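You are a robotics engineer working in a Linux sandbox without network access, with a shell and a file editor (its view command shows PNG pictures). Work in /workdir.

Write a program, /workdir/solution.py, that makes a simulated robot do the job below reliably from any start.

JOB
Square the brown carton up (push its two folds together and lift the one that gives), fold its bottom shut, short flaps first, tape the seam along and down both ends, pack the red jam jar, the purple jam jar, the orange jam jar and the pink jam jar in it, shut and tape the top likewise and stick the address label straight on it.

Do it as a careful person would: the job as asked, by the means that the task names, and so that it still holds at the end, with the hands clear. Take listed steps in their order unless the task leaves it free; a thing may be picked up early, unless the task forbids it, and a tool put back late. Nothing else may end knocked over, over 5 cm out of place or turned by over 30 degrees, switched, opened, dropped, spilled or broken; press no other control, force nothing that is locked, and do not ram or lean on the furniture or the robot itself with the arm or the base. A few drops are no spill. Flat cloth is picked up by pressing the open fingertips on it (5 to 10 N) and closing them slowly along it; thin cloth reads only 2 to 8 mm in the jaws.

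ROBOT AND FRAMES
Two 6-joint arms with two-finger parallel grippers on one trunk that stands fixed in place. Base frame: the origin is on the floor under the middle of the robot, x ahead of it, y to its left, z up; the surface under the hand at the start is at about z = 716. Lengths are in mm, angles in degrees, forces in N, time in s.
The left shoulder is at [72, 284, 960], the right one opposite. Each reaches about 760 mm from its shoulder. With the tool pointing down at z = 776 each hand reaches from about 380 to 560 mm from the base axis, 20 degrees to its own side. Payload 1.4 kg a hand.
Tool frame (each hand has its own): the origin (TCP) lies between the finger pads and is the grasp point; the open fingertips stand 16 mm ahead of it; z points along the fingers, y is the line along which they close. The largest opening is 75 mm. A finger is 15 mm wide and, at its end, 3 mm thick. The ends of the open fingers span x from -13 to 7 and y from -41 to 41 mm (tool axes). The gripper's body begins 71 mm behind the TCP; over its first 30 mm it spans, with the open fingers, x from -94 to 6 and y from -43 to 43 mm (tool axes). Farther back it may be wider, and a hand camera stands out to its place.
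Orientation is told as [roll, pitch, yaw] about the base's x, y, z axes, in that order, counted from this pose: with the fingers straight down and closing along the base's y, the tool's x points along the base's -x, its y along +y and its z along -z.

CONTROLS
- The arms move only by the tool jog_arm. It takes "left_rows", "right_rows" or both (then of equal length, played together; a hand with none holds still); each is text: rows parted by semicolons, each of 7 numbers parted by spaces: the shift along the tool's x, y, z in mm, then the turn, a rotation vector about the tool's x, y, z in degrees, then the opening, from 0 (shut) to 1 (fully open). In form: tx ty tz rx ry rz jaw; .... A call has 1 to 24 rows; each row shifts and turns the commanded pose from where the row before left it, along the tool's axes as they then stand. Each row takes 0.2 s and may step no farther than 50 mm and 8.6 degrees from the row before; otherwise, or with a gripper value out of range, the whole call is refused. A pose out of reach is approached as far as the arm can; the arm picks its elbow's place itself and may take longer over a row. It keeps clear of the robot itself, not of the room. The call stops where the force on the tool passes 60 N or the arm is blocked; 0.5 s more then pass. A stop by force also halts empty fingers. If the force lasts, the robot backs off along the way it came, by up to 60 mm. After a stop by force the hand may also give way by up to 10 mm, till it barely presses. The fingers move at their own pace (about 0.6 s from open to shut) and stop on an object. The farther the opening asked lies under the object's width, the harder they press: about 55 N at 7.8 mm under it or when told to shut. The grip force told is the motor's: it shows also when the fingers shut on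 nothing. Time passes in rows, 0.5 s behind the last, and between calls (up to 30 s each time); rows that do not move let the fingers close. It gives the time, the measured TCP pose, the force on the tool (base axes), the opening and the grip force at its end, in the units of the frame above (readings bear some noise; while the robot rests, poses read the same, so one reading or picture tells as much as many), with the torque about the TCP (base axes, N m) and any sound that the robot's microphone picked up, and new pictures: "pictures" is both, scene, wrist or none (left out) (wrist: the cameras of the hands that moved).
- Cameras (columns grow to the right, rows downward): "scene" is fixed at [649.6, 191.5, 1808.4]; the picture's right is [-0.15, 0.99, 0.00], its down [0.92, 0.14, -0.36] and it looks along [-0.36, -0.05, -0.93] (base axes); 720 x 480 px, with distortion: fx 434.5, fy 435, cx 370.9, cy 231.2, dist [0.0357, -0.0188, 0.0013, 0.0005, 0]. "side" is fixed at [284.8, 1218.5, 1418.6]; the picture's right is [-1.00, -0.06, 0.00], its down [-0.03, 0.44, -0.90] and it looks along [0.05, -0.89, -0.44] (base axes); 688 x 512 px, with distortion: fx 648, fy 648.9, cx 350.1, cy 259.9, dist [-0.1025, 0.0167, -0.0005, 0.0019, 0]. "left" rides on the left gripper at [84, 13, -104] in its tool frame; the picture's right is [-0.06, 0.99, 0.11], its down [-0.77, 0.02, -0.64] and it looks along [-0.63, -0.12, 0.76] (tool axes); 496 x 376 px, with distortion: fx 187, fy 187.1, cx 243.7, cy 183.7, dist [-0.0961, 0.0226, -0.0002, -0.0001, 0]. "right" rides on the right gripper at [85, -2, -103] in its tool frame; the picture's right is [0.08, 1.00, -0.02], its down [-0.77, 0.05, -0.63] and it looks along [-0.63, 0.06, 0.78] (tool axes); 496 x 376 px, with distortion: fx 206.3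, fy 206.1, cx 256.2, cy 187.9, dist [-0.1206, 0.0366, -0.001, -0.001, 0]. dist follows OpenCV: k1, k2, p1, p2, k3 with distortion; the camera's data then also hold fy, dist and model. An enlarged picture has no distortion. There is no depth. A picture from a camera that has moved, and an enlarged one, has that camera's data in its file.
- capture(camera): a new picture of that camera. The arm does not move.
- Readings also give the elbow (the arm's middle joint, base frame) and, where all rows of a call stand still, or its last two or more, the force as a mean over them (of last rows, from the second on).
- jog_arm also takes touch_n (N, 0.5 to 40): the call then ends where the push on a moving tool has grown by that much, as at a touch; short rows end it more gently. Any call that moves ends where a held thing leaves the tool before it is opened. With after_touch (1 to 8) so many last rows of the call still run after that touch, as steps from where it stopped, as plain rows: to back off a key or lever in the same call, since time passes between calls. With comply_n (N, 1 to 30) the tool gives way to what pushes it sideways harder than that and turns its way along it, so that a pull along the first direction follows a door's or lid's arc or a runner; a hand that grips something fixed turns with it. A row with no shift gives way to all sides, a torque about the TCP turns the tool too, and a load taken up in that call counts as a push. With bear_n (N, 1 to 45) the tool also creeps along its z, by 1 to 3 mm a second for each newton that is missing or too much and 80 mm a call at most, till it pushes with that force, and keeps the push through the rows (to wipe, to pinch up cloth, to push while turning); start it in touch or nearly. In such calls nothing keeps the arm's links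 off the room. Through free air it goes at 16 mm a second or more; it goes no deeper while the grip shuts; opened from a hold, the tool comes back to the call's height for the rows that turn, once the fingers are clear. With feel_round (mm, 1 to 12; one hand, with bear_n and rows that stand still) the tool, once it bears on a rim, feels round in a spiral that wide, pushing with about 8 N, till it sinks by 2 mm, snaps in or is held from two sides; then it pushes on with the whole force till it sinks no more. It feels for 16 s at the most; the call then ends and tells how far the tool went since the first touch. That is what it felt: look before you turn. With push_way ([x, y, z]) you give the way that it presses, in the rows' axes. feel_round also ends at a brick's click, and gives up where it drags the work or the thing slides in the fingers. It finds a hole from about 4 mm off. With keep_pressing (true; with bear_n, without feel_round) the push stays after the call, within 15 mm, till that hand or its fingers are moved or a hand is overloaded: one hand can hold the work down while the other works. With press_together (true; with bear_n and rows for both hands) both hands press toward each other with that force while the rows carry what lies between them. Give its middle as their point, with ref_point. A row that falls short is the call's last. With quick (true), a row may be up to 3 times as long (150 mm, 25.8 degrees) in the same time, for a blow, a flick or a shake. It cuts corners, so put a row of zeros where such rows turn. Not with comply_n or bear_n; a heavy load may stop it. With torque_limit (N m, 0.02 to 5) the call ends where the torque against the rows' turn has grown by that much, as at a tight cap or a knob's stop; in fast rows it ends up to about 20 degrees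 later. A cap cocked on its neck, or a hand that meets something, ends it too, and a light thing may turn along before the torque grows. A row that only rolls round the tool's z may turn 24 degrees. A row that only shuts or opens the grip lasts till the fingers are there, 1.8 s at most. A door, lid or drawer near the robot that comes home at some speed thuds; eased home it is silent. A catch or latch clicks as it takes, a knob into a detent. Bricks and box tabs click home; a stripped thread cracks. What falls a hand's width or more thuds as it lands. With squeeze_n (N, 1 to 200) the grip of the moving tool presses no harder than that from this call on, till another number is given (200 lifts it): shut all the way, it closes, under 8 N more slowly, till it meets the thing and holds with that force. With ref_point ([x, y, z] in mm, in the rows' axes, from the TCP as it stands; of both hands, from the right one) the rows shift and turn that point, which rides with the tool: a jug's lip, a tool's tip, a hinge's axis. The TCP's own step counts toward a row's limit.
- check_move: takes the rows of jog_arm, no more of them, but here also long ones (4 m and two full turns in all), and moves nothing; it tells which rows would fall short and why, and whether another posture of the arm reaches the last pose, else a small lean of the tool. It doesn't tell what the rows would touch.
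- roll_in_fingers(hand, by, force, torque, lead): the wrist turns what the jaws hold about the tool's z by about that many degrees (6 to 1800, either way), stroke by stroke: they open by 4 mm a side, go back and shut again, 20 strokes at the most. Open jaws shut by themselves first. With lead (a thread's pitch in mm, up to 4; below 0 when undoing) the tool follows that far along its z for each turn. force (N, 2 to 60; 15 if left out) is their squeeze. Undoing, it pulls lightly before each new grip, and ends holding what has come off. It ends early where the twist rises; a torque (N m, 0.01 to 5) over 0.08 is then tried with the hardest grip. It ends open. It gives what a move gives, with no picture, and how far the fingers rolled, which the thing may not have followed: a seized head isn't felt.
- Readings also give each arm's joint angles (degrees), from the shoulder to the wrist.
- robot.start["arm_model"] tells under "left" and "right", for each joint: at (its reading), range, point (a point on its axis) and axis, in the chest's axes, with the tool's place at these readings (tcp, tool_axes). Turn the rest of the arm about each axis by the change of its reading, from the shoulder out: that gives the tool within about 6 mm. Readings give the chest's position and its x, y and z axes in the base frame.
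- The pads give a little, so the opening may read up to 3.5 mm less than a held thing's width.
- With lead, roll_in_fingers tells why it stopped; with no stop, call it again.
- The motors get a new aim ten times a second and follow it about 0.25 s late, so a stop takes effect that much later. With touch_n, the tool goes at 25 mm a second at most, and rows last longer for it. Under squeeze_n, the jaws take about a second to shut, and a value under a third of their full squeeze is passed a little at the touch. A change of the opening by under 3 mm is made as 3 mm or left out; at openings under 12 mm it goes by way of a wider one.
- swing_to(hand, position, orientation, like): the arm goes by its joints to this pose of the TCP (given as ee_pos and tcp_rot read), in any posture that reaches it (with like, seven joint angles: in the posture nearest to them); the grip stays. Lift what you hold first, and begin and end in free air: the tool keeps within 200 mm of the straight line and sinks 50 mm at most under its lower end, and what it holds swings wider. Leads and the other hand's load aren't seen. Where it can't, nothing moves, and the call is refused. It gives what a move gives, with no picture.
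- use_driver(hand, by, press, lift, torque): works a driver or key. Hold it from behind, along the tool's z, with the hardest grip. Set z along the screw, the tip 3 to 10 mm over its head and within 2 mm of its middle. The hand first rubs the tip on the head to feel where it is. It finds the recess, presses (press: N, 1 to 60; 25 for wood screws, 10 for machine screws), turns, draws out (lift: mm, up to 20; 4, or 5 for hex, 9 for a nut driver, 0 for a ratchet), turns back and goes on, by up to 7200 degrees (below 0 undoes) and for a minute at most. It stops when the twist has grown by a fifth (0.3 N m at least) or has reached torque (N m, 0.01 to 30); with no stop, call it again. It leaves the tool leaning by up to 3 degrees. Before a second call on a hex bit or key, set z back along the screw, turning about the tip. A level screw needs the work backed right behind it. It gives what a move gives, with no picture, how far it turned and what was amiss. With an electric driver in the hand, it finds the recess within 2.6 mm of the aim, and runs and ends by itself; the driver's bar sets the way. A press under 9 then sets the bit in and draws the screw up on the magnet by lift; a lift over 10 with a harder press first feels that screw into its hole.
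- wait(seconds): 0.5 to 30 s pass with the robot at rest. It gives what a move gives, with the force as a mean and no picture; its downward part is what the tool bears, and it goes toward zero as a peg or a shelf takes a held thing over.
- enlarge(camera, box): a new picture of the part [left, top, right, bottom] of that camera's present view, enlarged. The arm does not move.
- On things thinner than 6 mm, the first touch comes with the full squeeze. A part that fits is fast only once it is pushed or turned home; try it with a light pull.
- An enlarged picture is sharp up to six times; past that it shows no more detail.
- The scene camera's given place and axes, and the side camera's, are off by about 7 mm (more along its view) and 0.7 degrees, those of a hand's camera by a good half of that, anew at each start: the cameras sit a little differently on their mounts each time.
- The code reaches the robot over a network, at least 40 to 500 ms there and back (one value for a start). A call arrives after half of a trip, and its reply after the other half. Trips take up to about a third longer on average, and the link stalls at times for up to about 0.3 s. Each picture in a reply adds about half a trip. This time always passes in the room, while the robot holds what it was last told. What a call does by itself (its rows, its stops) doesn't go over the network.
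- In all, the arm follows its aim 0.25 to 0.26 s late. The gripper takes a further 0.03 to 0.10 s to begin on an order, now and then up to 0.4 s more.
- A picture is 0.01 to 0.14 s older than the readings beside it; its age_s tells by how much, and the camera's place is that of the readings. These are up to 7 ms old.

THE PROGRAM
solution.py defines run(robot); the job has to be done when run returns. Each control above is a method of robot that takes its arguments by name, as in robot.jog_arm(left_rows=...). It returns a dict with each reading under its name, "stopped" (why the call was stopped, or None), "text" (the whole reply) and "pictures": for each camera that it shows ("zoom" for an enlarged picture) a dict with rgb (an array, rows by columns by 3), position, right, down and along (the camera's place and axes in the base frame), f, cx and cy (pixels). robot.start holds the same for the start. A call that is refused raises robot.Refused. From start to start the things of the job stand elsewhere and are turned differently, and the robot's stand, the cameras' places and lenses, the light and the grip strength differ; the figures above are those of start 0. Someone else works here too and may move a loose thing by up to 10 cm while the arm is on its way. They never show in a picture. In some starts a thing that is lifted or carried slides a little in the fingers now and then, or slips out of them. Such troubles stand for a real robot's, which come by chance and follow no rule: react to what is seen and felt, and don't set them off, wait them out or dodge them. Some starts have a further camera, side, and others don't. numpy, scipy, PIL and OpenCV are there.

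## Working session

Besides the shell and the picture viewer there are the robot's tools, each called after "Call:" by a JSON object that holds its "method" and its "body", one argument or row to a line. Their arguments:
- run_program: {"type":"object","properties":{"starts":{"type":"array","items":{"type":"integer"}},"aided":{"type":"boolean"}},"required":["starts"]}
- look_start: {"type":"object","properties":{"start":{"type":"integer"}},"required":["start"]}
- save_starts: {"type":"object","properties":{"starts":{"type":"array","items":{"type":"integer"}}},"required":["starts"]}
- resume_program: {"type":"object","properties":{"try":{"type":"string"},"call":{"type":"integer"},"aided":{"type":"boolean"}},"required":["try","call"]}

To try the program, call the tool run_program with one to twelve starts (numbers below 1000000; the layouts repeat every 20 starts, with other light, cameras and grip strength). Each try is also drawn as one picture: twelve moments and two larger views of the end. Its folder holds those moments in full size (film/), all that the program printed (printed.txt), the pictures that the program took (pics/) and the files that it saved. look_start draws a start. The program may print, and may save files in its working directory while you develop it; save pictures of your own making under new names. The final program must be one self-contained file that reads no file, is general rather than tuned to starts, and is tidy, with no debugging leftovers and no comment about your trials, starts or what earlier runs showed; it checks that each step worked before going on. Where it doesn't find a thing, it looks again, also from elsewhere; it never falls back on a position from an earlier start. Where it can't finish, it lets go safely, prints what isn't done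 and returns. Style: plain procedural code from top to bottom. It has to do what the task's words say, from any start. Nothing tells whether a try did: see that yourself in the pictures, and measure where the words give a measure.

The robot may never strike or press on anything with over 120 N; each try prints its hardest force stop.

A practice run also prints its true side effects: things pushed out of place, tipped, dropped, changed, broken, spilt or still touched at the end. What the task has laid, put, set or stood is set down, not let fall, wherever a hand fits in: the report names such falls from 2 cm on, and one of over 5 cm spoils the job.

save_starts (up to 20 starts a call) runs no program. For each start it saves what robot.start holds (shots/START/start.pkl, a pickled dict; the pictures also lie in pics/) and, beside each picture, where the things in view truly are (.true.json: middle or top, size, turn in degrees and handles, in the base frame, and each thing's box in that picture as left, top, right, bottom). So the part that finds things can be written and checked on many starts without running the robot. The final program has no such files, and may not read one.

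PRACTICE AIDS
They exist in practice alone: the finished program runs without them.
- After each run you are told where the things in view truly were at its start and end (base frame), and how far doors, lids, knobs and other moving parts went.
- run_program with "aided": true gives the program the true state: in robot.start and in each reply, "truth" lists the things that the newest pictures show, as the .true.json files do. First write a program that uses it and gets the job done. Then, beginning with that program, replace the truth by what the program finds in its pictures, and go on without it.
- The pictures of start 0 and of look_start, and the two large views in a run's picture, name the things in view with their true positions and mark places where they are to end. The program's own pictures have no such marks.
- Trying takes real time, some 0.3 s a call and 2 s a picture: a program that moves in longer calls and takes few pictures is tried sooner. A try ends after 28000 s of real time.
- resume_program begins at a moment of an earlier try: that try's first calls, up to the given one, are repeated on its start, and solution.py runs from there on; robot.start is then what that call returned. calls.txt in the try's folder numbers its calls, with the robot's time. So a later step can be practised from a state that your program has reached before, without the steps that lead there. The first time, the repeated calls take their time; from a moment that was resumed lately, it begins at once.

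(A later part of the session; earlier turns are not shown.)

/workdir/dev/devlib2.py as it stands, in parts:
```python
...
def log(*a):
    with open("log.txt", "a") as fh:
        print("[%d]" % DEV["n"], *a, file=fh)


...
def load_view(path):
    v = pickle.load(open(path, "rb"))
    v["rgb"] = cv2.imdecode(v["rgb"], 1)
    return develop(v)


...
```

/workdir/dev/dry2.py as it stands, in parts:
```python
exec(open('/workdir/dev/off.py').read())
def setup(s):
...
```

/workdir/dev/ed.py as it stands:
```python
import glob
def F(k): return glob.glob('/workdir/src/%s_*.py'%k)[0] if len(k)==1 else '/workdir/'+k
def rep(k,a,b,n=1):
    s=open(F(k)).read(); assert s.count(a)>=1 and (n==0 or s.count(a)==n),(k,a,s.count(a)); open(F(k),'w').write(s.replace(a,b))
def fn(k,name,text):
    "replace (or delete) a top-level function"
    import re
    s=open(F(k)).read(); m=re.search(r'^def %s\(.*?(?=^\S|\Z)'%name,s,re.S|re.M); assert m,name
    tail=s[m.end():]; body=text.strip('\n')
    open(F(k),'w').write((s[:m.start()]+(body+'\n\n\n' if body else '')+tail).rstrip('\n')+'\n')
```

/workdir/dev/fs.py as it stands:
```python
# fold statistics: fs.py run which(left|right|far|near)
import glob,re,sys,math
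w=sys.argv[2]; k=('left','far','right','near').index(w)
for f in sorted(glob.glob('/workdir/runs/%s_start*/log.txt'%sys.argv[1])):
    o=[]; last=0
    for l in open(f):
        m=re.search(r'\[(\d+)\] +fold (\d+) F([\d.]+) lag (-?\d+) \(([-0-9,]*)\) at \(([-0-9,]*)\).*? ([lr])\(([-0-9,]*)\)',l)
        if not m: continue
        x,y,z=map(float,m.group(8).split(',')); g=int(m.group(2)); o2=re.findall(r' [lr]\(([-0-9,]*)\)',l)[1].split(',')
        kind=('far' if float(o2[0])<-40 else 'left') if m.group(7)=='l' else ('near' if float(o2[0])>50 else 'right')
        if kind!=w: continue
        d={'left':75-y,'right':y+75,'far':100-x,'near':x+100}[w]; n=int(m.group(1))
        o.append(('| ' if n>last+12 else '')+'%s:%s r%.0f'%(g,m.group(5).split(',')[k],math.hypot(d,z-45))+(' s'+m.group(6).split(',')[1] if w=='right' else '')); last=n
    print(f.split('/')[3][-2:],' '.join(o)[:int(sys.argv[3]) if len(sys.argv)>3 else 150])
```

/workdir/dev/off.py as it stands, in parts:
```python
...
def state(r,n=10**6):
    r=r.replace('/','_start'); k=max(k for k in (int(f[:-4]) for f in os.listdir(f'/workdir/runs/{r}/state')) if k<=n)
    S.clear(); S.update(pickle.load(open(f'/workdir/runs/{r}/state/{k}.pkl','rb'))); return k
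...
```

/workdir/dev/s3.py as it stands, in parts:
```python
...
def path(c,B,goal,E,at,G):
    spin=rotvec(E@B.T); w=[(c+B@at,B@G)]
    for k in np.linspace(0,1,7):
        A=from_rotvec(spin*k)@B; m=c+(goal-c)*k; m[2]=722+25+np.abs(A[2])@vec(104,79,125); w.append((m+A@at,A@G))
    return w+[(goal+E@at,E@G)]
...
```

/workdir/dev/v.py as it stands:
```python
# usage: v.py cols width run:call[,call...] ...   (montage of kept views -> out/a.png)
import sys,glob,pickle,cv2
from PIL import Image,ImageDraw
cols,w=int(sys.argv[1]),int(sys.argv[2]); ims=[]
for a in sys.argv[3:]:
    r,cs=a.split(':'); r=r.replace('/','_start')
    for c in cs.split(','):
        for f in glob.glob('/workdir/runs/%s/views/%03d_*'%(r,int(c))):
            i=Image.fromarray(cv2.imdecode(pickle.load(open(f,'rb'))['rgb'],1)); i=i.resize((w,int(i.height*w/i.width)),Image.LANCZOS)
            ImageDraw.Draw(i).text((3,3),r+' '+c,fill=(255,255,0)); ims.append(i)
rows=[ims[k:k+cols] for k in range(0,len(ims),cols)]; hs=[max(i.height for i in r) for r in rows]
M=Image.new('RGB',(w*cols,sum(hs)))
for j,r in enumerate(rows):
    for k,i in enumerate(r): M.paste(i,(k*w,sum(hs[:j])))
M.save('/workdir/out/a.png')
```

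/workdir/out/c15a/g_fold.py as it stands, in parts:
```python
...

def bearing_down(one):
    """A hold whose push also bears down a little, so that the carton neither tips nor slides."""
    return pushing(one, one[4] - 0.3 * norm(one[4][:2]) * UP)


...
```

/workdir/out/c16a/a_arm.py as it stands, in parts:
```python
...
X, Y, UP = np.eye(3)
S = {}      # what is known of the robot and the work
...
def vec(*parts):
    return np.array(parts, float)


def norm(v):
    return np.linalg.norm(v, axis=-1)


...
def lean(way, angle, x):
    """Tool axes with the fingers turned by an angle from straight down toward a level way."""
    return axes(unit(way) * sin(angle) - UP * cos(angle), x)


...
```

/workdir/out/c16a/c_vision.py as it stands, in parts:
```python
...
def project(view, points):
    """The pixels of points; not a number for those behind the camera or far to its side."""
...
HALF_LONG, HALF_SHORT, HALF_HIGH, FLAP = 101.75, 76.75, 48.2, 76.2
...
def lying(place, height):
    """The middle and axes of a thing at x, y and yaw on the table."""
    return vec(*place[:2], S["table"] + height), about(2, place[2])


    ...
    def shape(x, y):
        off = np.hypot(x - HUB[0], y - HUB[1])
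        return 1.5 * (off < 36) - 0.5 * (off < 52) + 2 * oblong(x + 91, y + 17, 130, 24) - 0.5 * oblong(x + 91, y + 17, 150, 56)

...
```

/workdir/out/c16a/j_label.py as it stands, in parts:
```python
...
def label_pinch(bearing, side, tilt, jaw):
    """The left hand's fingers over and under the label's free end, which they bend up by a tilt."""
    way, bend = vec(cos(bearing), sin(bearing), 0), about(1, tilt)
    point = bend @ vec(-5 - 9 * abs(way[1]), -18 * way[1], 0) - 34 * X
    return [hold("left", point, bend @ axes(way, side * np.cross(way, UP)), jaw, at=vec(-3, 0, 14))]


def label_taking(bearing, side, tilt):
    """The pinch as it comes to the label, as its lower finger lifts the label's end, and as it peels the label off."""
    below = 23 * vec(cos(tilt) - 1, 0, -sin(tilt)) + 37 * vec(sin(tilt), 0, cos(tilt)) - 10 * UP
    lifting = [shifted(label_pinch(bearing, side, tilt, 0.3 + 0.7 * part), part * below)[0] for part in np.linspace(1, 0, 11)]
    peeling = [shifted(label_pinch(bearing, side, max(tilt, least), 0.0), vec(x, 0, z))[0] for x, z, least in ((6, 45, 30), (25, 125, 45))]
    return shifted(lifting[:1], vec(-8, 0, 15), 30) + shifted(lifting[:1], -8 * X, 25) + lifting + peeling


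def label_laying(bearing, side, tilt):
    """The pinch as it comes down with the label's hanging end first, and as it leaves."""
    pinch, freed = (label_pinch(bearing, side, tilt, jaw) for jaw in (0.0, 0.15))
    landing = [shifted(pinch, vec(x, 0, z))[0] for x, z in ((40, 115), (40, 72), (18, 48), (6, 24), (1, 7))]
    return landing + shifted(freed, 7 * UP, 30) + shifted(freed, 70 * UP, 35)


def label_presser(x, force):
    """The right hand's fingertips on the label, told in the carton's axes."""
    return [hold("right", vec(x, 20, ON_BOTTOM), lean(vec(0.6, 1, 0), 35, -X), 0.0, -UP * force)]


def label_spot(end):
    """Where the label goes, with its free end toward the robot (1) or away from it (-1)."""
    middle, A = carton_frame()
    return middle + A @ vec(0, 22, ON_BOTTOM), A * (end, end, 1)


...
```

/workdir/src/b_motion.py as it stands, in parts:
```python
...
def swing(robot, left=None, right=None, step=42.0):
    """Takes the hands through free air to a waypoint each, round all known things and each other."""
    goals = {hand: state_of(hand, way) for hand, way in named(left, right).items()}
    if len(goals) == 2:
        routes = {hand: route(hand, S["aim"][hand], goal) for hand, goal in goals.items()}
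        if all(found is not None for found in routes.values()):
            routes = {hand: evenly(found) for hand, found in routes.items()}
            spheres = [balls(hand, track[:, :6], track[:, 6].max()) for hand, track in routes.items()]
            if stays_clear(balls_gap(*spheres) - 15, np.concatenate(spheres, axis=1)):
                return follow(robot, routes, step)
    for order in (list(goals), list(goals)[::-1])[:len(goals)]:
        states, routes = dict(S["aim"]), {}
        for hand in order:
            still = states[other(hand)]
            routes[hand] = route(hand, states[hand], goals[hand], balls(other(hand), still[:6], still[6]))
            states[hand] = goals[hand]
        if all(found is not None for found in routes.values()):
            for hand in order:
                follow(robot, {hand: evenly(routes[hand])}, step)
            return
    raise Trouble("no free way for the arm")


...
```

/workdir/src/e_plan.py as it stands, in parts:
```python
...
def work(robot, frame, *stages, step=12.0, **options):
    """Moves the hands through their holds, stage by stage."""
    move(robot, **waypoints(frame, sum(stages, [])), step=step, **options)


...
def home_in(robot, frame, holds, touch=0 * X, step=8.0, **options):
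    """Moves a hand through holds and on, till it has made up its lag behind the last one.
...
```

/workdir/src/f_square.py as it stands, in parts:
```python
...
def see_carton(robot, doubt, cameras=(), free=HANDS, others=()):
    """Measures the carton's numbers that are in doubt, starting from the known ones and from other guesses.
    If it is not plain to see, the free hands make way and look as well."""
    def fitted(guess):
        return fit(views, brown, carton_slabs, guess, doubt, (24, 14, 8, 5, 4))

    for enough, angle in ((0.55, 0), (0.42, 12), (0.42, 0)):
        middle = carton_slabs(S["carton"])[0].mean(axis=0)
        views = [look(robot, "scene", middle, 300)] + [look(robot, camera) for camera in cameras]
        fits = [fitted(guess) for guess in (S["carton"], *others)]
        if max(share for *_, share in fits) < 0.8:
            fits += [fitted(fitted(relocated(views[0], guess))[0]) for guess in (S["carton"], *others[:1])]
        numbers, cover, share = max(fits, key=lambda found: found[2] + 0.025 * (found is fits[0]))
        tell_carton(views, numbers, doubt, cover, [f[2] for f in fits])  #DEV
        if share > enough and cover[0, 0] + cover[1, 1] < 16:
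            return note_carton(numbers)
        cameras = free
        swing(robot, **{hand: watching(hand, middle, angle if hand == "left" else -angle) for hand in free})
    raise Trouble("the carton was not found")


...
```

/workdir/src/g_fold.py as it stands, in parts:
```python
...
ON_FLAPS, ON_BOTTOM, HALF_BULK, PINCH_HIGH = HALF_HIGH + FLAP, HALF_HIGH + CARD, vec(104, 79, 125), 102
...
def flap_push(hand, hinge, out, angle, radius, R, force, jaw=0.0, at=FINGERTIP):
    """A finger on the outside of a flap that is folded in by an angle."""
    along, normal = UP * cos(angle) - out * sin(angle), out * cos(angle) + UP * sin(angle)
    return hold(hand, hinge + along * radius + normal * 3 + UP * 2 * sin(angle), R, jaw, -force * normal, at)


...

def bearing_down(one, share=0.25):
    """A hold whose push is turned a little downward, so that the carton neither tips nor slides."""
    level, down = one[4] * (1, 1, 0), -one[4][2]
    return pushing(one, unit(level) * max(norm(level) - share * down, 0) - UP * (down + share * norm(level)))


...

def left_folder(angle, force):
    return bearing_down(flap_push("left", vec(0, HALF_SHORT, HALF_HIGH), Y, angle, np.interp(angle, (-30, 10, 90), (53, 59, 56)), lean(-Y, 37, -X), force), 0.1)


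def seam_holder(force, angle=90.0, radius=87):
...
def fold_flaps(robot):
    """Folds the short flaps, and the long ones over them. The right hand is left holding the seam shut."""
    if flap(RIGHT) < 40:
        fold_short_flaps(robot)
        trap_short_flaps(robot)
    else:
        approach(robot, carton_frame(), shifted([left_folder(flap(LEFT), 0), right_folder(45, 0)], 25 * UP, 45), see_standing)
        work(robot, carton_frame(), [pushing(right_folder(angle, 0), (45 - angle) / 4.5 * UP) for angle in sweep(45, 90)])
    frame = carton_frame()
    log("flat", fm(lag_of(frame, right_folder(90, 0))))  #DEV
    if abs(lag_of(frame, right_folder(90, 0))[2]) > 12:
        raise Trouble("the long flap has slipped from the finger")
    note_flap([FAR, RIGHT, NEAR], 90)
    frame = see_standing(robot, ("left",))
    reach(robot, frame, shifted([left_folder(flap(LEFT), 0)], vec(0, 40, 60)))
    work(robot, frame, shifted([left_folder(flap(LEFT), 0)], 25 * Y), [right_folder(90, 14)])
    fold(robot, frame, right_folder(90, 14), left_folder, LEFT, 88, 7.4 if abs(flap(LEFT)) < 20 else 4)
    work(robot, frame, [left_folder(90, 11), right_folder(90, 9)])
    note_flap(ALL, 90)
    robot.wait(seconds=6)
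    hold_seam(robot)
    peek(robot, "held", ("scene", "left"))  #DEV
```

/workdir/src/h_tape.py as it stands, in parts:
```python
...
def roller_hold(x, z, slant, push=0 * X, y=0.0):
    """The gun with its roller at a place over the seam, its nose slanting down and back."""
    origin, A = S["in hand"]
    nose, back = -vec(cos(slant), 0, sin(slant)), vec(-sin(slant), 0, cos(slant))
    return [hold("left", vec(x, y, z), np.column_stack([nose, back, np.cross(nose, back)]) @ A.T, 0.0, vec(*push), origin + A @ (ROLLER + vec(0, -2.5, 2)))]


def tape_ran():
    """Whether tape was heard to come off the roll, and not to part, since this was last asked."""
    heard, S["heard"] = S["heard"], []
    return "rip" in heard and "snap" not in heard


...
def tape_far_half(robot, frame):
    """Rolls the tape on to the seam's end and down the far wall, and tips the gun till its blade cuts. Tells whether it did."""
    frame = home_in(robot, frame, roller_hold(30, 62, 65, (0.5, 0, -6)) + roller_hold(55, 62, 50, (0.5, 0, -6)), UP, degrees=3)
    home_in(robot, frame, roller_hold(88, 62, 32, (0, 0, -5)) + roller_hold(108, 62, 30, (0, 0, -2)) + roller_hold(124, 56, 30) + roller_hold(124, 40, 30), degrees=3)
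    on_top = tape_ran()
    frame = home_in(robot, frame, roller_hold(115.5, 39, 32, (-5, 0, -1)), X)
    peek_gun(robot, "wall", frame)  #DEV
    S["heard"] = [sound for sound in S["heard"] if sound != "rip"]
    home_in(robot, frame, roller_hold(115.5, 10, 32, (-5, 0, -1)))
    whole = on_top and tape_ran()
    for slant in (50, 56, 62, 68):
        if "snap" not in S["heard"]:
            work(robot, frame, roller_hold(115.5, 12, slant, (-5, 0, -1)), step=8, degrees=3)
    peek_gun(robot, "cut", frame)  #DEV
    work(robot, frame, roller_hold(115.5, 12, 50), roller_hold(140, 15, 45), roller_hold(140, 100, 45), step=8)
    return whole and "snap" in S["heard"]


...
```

```bash
cd /workdir && python3 dev/fs.py 092 left | cut -c1-200; python3 dev/fs.py 092 right | cut -c1-200;  python3 dev/fs.py 092 far | cut -c1-200; python3 dev/fs.py 092 near | cut -c1-200
```

```text
61 | 24:25 r64 42:40 r62 60:56 r60 88:84 r57 | 24:24 r65 42:40 r63 60:57 r60 88:88 r53 | 88:90 r55 | 88:90 r56 | 88:90 r55
63 | 24:23 r60 42:39 r59 60:53 r57 88:80 r54 | 24:23 r60 42:42 r57 60:58 r55 88:88 r52
66 | 24:28 r64 42:42 r62 60:57 r61 88:85 r58 | 24:22 r58 42:40 r54 60:60 r51 88:90 r48
68 | 24:24 r58 42:44 r55 60:62 r53 88:90 r49 | 24:23 r57 42:40 r53 60:63 r50 88:90 r47
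70 | 24:24 r61 42:40 r59 60:58 r57 88:87 r53 | 24:22 r61 42:38 r55 60:59 r52 88:90 r48
71 | 24:22 r56 42:38 r54 60:56 r52 88:84 r49 | 24:24 r62 42:40 r60 60:59 r58 88:88 r54
72 | 24:24 r60 42:40 r59 60:56 r57 88:83 r53 | 24:22 r62 42:39 r58 60:57 r55 88:89 r51
73 | 24:23 r62 42:39 r61 60:54 r59 88:80 r56 | 24:19 r56 42:21 r32 42:21 r30 42:21 r28 60:9 r6 | 42:35 r49 60:59 r46 88:90 r42
74 | 24:26 r63 42:42 r61 60:57 r59 88:85 r56
77 | 24:24 r57 42:40 r55 60:58 r53 88:90 r49 | 24:21 r60 42:39 r53 60:57 r50 88:90 r47
78 | 24:26 r62 42:45 r60 60:62 r57 88:90 r54 | 24:23 r62 42:41 r60 60:58 r58 88:90 r54
80 | 24:22 r57 42:38 r57 60:52 r55 88:81 r52 | 24:20 r59 42:30 r39 60:57 r35 88:90 r32
61 | 66:64 r55 s3 | 66:66 r53 s0
63 | 66:63 r55 s3 | 66:61 r56 s0
66 | 66:56 r50 s8 | 66:67 r50 s2
68 | 66:63 r50 s6 | 66:64 r51 s3
70 | 66:62 r53 s4 | 66:63 r55 s-1
71 | 66:62 r55 s3 | 66:64 r54 s2
72 | 66:60 r53 s5 | 66:62 r54 s2
73 | 66:58 r54 s5 | 66:60 r53 s1
74 | 66:64 r52 s5
77 | 66:58 r51 s6 | 66:64 r55 s1
78 | 66:60 r49 s7 | 66:68 r51 s2
80 | 66:64 r54 s2 | 66:63 r56 s-1
61 | 24:20 r62 42:28 r61 60:52 r58 90:88 r53 | 24:22 r61 42:43 r58 60:58 r57 90:91 r54
63 | 24:26 r61 42:45 r59 60:65 r57 90:87 r55 | 24:23 r64 42:42 r63 60:58 r61 90:91 r59
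66 | 24:23 r59 42:42 r57 60:60 r54 90:92 r52 | 24:22 r60 42:43 r58 60:60 r56 90:90 r53
68 | 24:24 r59 42:45 r57 60:64 r55 90:91 r52 | 24:21 r58 42:45 r56 60:59 r54 90:96 r50
70 | 24:20 r62 42:40 r61 60:59 r58 90:91 r56 | 24:22 r62 42:30 r61 60:50 r59 90:85 r54
71 | 24:23 r59 42:41 r59 60:59 r56 90:91 r54 | 24:22 r63 42:39 r62 60:60 r61 90:89 r57
72 | 24:25 r59 42:45 r56 60:63 r53 90:90 r50 | 24:26 r61 42:46 r59 60:61 r57 90:92 r53
73 | 24:26 r62 42:42 r61 60:59 r59 90:88 r57 | 24:24 r65 42:34 r64 60:50 r62 90:87 r59
74 | 24:26 r61 42:46 r60 60:66 r58 90:90 r55
77 | 24:21 r59 42:45 r57 60:63 r55 90:93 r52 | 24:18 r61 42:44 r58 60:61 r56 90:91 r53
78 | 24:26 r62 42:46 r61 60:62 r60 90:90 r56 | 24:22 r61 42:44 r59 60:62 r57 90:92 r55
80 | 24:25 r62 42:43 r61 60:60 r60 90:87 r58 | 24:25 r64 42:34 r63 60:51 r62 90:84 r59
61 | 24:26 r66 42:44 r63 60:62 r62 92:96 r60 | 24:25 r64 42:43 r62 60:62 r60 92:96 r58
63 | 24:26 r64 42:44 r62 60:61 r60 92:96 r57 | 24:24 r68 42:42 r66 60:59 r64 92:93 r60
66 | 24:26 r65 42:43 r64 60:62 r63 92:98 r61 | 24:25 r66 42:43 r64 60:61 r63 92:94 r61
68 | 24:25 r64 42:43 r63 60:61 r62 92:99 r58 | 24:26 r64 42:44 r62 60:64 r60 92:100 r56
70 | 24:25 r66 42:44 r64 60:61 r63 92:99 r59 | 24:26 r67 42:44 r65 60:61 r63 92:96 r60
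71 | 24:25 r64 42:42 r63 60:60 r61 92:95 r59 | 24:24 r66 42:41 r65 60:59 r63 92:93 r61
72 | 24:27 r63 42:45 r62 60:62 r60 92:99 r57 | 24:24 r66 42:41 r64 60:59 r62 92:96 r59
73 | 24:24 r67 42:42 r65 60:60 r63 92:94 r60 | 24:26 r67 42:42 r66 60:59 r64 92:92 r60
74 | 24:26 r65 42:44 r63 60:62 r61 92:98 r58
77 | 24:24 r65 42:42 r63 60:61 r61 92:97 r59 | 24:26 r65 42:42 r64 60:60 r61 92:94 r59
78 | 24:26 r65 42:42 r63 60:61 r61 92:97 r58 | 24:25 r64 42:42 r62 60:61 r59 92:97 r56
80 | 24:23 r65 42:42 r64 60:60 r62 92:95 r59 | 24:23 r68 42:40 r66 60:57 r63 92:90 r61
```

```bash
cd /workdir && cat > /tmp/e3.py <<'E'
import sys; sys.path.insert(0,'dev')
from ed import *
rep('g','def bearing_down(one, share=0.25):','def bearing_down(one):')
rep('g','max(norm(level) - share * down, 0) - UP * (down + share * norm(level)))','max(norm(level) - down / 4, 0) - UP * (down + norm(level) / 4))')
fn('g','left_folder','''
def left_folder(angle, force):
    return flap_push("left", vec(0, HALF_SHORT, HALF_HIGH), Y, angle, np.interp(angle, (-30, 10, 90), (52, 57, 53)), lean(-Y, 37, -X), force)
''')
rep('g','LEFT, 88, 7.4 if abs','LEFT, 88, 7.8 if abs')
rep('f','''    for enough, angle in ((0.55, 0), (0.42, 12), (0.42, 0)):''','''    for enough, blur, angle in ((0.55, 4, 0), (0.42, 5.5, 12), (0.42, 7, 0)):''')
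rep('f','cover[0, 0] + cover[1, 1] < 16:','cover[0, 0] + cover[1, 1] < blur ** 2:')
rep('b','for order in (list(goals), list(goals)[::-1])[:len(goals)]:','for order in itertools.permutations(goals):')
rep('h','''    home_in(robot, frame, roller_hold(115.5, 10, 32, (-5, 0, -1)))
    whole = on_top and tape_ran()
''','''    work(robot, frame, roller_hold(115.5, 24, 32, (-5, 0, -1)), step=8)
    whole = on_top and "snap" not in S["heard"]
    home_in(robot, frame, roller_hold(115.5, 10, 32, (-5, 0, -1)))
    whole, S["heard"] = whole and S["heard"][:1] == ["rip"], S["heard"][-1:]
''')
rep('j','''    point = bend @ vec(-5 - 9 * abs(way[1]), -18 * way[1], 0) - 34 * X''','''    point = bend @ vec(-20 - 9 * abs(way[1]), -18 * way[1], 0) - 19 * X''')
rep('j','below = 23 * vec','below = 38 * vec')
rep('j','((6, 45, 30), (25, 125, 45))','((4, 40, 30), (22, 118, 45))')
rep('j','((40, 115), (40, 72), (18, 48), (6, 24), (1, 7))','((35, 105), (35, 62), (13, 38), (1, 14), (-4, -2))')
rep('j','vec(x, 20, ON_BOTTOM)','vec(x, 30, ON_BOTTOM)')
rep('j','vec(0, 22, ON_BOTTOM)','vec(0, 32, ON_BOTTOM)')
E
python3 /tmp/e3.py; grep -h -o "heard: .*" runs/09*/log.txt | tr -d ' ' | cut -d: -f2 | tr ',' '\n' | sort | uniq -c; grep -l "left the tool" runs/*/log.txt | tr '\n' ' '; grep -h "TROUBLE.*left the tool" runs/*/log.txt | sed 's/the held.*one//' | cut -c1-150;  dev/f 092 74 1 8 12; python3 dev/v.py 3 520 092/74:$(ls runs/092_start74/views | tail -8 | cut -d_ -f1 | head -3 | paste -sd,)
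```

```text
   1029 rip
    167 snap
      4 thud
runs/089_start42/log.txt runs/090_start60/log.txt runs/091_start52/log.txt runs/091_start60/log.txt runs/092_start63/log.txt runs/092_start74/log.txt [469] TROUBLE stopped in row 6 (right hand):  <lambda>:2200 pack_jar:1997 take_jar:1992 work:1141 move:375 play:263
[388] TROUBLE stopped in row 22 (left hand):  shut_and_tape:2190 tape_seam:1887 lay_gun:1814 reach:1136 swing:472 follow:444 play:263
[334] TROUBLE stopped in row 9 (right hand):  <lambda>:2261 pack_jar:2051 take_jar:2046 work:1148 move:378 play:263
[338] TROUBLE stopped in row 16 (left hand):  shut_and_tape:2220 tape_seam:1906 reach:1143 swing:476 follow:447 play:263
[414] TROUBLE stopped in row 5 (right hand):  <lambda>:2277 pack_jar:2066 take_jar:2061 work:1153 move:381 play:263
[425] TROUBLE stopped in row 9 (right hand):  <lambda>:2277 pack_jar:2066 take_jar:2061 work:1153 move:381 play:263
[412] @ out (45,37,-9)t1 z8 (45,-34,-7)t1 z9 (-44,39,-9)t1 z7 g61.6 F (0,-1,2)
[413] LID 0.54 (383.9,-15.9,787.3,23.5) #2
[413] ===== 10 pack the pink jam jar 1113
[416] tray (0.95,448.00,-420.00,18.00,204.00)
[417] grasp (0,0,0) 22
[420] LID 0.66 (410.0,-469.0,790.1,24.0) #3
[424] @ gripped in hand #3 (-4,4,36) g46.8 F (0,0,-1)
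[425] >> stopped in row 9 (right hand): the held thing left the tool; the commanded pose is now the measured one
[425] TROUBLE stopped in row 9 (right hand): the held thing left the tool; the commanded pose is now the measured one <lambda>:2277 pack_jar:2066 take
[432] tray (0.95,448.00,-420.00,18.00,204.00)
[440] TROUBLE the set of jars was not found <lambda>:2277 pack_jar:2066 take_jar:2038 see_jars:1095 search:1049
[446] tray (0.95,448.00,-420.00,18.00,204.00)
[454] TROUBLE the set of jars was not found <lambda>:2277 pack_jar:2066 take_jar:2038 see_jars:1095 search:1049
[460] tray (0.95,448.00,-420.00,18.00,204.00)
[469] TROUBLE the set of jars was not found <lambda>:2277 pack_jar:2066 take_jar:2038 see_jars:1095 search:1049
```

View /workdir/out/a.png

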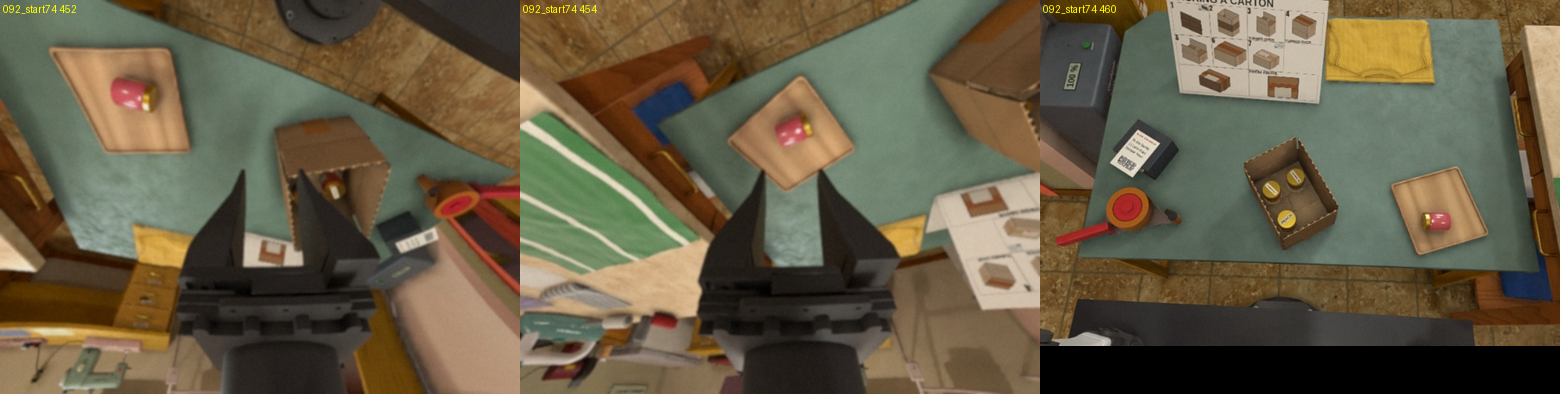

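```bash
cd /workdir && cat dev/off.py | head -40; cat > /tmp/j.py <<'E'
exec(open('/workdir/dev/off.py').read())
ims=[]
for s in (61,63,66,68,70,71,72,73,77,78,80,74):
    r='092/%d'%s
    ns=[int(l[1:l.index(']')]) for l in open('/workdir/runs/092_start%d/log.txt'%s) if '] tray' in l]
    n=ns[1] if s!=74 else 432
    state(r,n)
    f=sorted(glob.glob('/workdir/runs/092_start%d/views/%03d_scene*'%(s,n+1)))[0]
    v=load_view(f)
    u=project(v,lying(S['tray'],40)[0]); h=v['rgb'].shape[0]*0.3
    ims.append(Image.fromarray(v['rgb']).crop((int(u[0]-h),int(u[1]-h),int(u[0]+h),int(u[1]+h))).resize((260,260),Image.LANCZOS))
M=Image.new('RGB',(1560,520))
for k,i in enumerate(ims): M.paste(i,(k%6*260,k//6*260))
M.save('/workdir/out/a.png')
E
python3 /tmp/j.py
```

```text
import glob,sys,os
for _f in sorted(glob.glob('/workdir/src/[a-y]_*.py'))+['/workdir/dev/devlib2.py']: exec(compile(open(_f).read(),_f,'exec'))
os.makedirs('/tmp/w',exist_ok=True); os.chdir('/tmp/w'); os.system('rm -rf /tmp/w/my /tmp/w/log.txt /tmp/w/moves.pkl')
def read_pose(h): return vec(*S['reading'][h+'_ee_pos']),Rotation.from_euler('xyz',S['reading'][h+'_tcp_rot'],degrees=True).as_matrix()@DOWN_POSE
def loads(f):
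    with open(f,'rb') as fh:
        while True:
            try: yield pickle.load(fh)
            except EOFError: return
class Fake:
    Refused=Exception
    def __init__(s,n):
        s.start=pickle.load(open('/workdir/shots/%d/start.pkl'%n,'rb')); s.r=dict(s.start); S['reading']=s.r; s.p={h:read_pose(h) for h in HANDS}
    def capture(s,camera):
        pic=dict(s.start['pictures'][camera])
        if camera in HANDS:
            k=S['reading']; S['reading']=s.start; p0,R0=read_pose(camera); S['reading']=k; p,R=s.p[camera]; D=R@R0.T
            pic['position']=p+D@(pic['position']-p0)
            for k in ('right','down','along'): pic[k]=D@pic[k]
        return dict(s.r,pictures={camera:pic})
    def enlarge(s,camera,box): return dict(s.r,pictures={'zoom':s.start['pictures'][camera]})
    def swing_to(s,**k): return dict(s.r)
    def wait(s,seconds): s.r['clock']+=seconds; return dict(s.r)
    def jog_arm(s,**k):
        for h in HANDS:
            if h+'_rows' not in k: continue
            rows=np.array([r.split() for r in k[h+'_rows'].split(';')],float); assert len(rows)<=24 and norm(rows[:,:3]).max()<=50 and norm(rows[:,3:6]).max()<=8.6,rows
            p,R=s.p[h]
            for r in rows: p,R=p+R@r[:3],R@from_rotvec(r[3:6])
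            s.p[h]=p,R; s.r[h+'_ee_pos']=list(p); s.r[h+'_tcp_rot']=list(Rotation.from_matrix(R@DOWN_POSE).as_euler('xyz',degrees=True)); s.r[h+'_finger_gap']=75*r[6]
        s.r['clock']+=len(rows)*.2+.8; s.r['text']='clock'
        return dict(s.r)
def state(r,n=10**6):
    r=r.replace('/','_start'); k=max(k for k in (int(f[:-4]) for f in os.listdir(f'/workdir/runs/{r}/state')) if k<=n)
    S.clear(); S.update(pickle.load(open(f'/workdir/runs/{r}/state/{k}.pkl','rb'))); return k
def pair(a,b):
    g=norm(a[:,None,:3]-b[None,:,:3])-a[:,None,3]-b[None,:,3]; return '%.0f%s'%(g.min(),fm(np.unravel_index(g.argmin(),g.shape)))
def onto(a,slabs):
    g=np.array([box_gap(a[:,None],*s) for s in zip(*slabs)]); return ' '.join('s%d:%.0f(b%d)'%(k,x.min(),x.argmin()) for k,x in enumerate(g) if x.min()<15)
```

View /workdir/out/a.png

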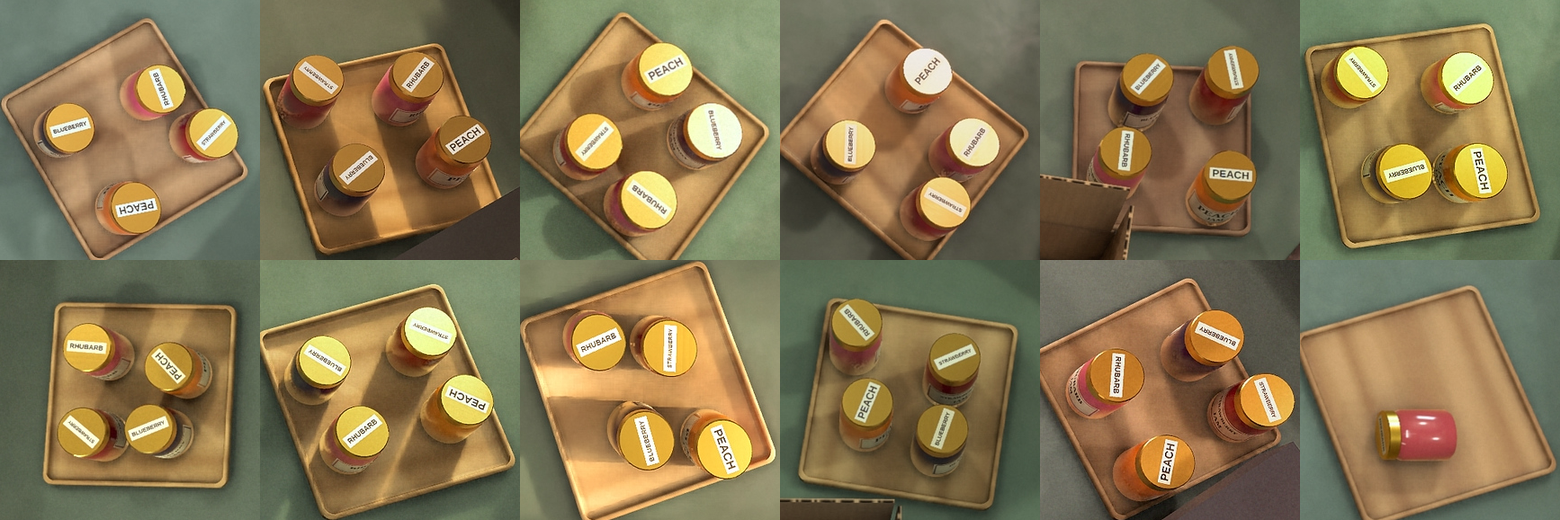

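```bash
cd /workdir && sed -i 's/^tape_ran=lambda: S\["heard"\].append("snap") or True/tape_ran=lambda: True\n_tf=tape_far_half; tape_far_half=lambda r,f: _tf(r,f) or True/' dev/whole.txt && ./mk && python3 dev/dry2.py "$(cat dev/whole.txt | sed 's/|label g//')" "[0,3,13,10]" | cut -c1-330
```

```text
0 26s |loo spot (410,20,36) 25 park (488,356,88) 30 |rea g34 [7]BEAM left 1 |squ [16]flat goal (470,-90,-75) 23 |sta pinch left 60 0 25 |shu [88]seam 0 0 |tur [126]~lean l 18 |shu [169]seam 0 0 |ret g82 |sti [219]label grasp (50,1) take 68: 11 lay (-1,34) 20
3 24s |loo [0]spot (410,-30,36) 30 [0]park (552,356,72) 30 |rea g19 |squ [11]flat goal (440,-80,-70) 14 [17]renew l 16 (0.0,0.0,0.0) (0.0,0.0,0.0) [31]~lean r 11 [33]renew r 19 (0.0,0.0,0.0) (0.0,0.0,0.0) [33]~lean r 11 [34]~lean r 11 |sta [40]pinch left 68 0 25 |shu [51]renew l 22 (0.0,0.0,0.0) (0.0,0.0,0.0) [60]off 0 [63]renew
13 18s |loo [0]spot (400,20,40) 30 [0]park (504,580,-36) 27 |rea g29 |squ [11]flat goal (430,120,-70) -1 [17]renew l 16 (0.0,0.0,0.0) (0.0,0.0,0.0) [32]renew r 18 (0.0,0.0,0.0) (0.0,0.0,0.0) |sta [40]pinch left 68 0 17 [41]~lean l 16 [42]~lean l 16 [43]~lean l 16 |shu [51]renew l 21 (0.0,0.0,0.0) (0.0,0.0,0.0) [60]off 0 [63]rene
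10 23s |loo [0]spot (410,90,40) 28 [0]park (232,548,-60) 14 |rea g43 |squ [10]flat goal (460,210,-70) 9 [22]renew l 19 (0.0,0.0,0.0) (0.0,0.0,0.0) [29]~lean r 11 [31]renew r 17 (0.0,0.0,0.0) (0.0,0.0,0.0) [31]~lean r 11 [32]~lean r 11 [33]~lean r 18 [36]~lean r 17 |sta [39]pinch left 52 15 24 [40]~lean l 10 [41]~lean l 10 [42]~l
```

```bash
cd /workdir && ./mk && wc -l src/*.py solution.py && ls runs | tail -15
```

```text
   202 src/a_arm.py
   326 src/b_motion.py
   427 src/c_vision.py
   154 src/d_survey.py
   140 src/e_plan.py
   164 src/f_square.py
   383 src/g_fold.py
   193 src/h_tape.py
   102 src/i_pack.py
   115 src/j_label.py
    95 src/k_job.py
  2553 solution.py
  4854 total
091_start57
091_start58
091_start60
092_start61
092_start63
092_start66
092_start68
092_start70
092_start71
092_start72
092_start73
092_start74
092_start77
092_start78
092_start80
```

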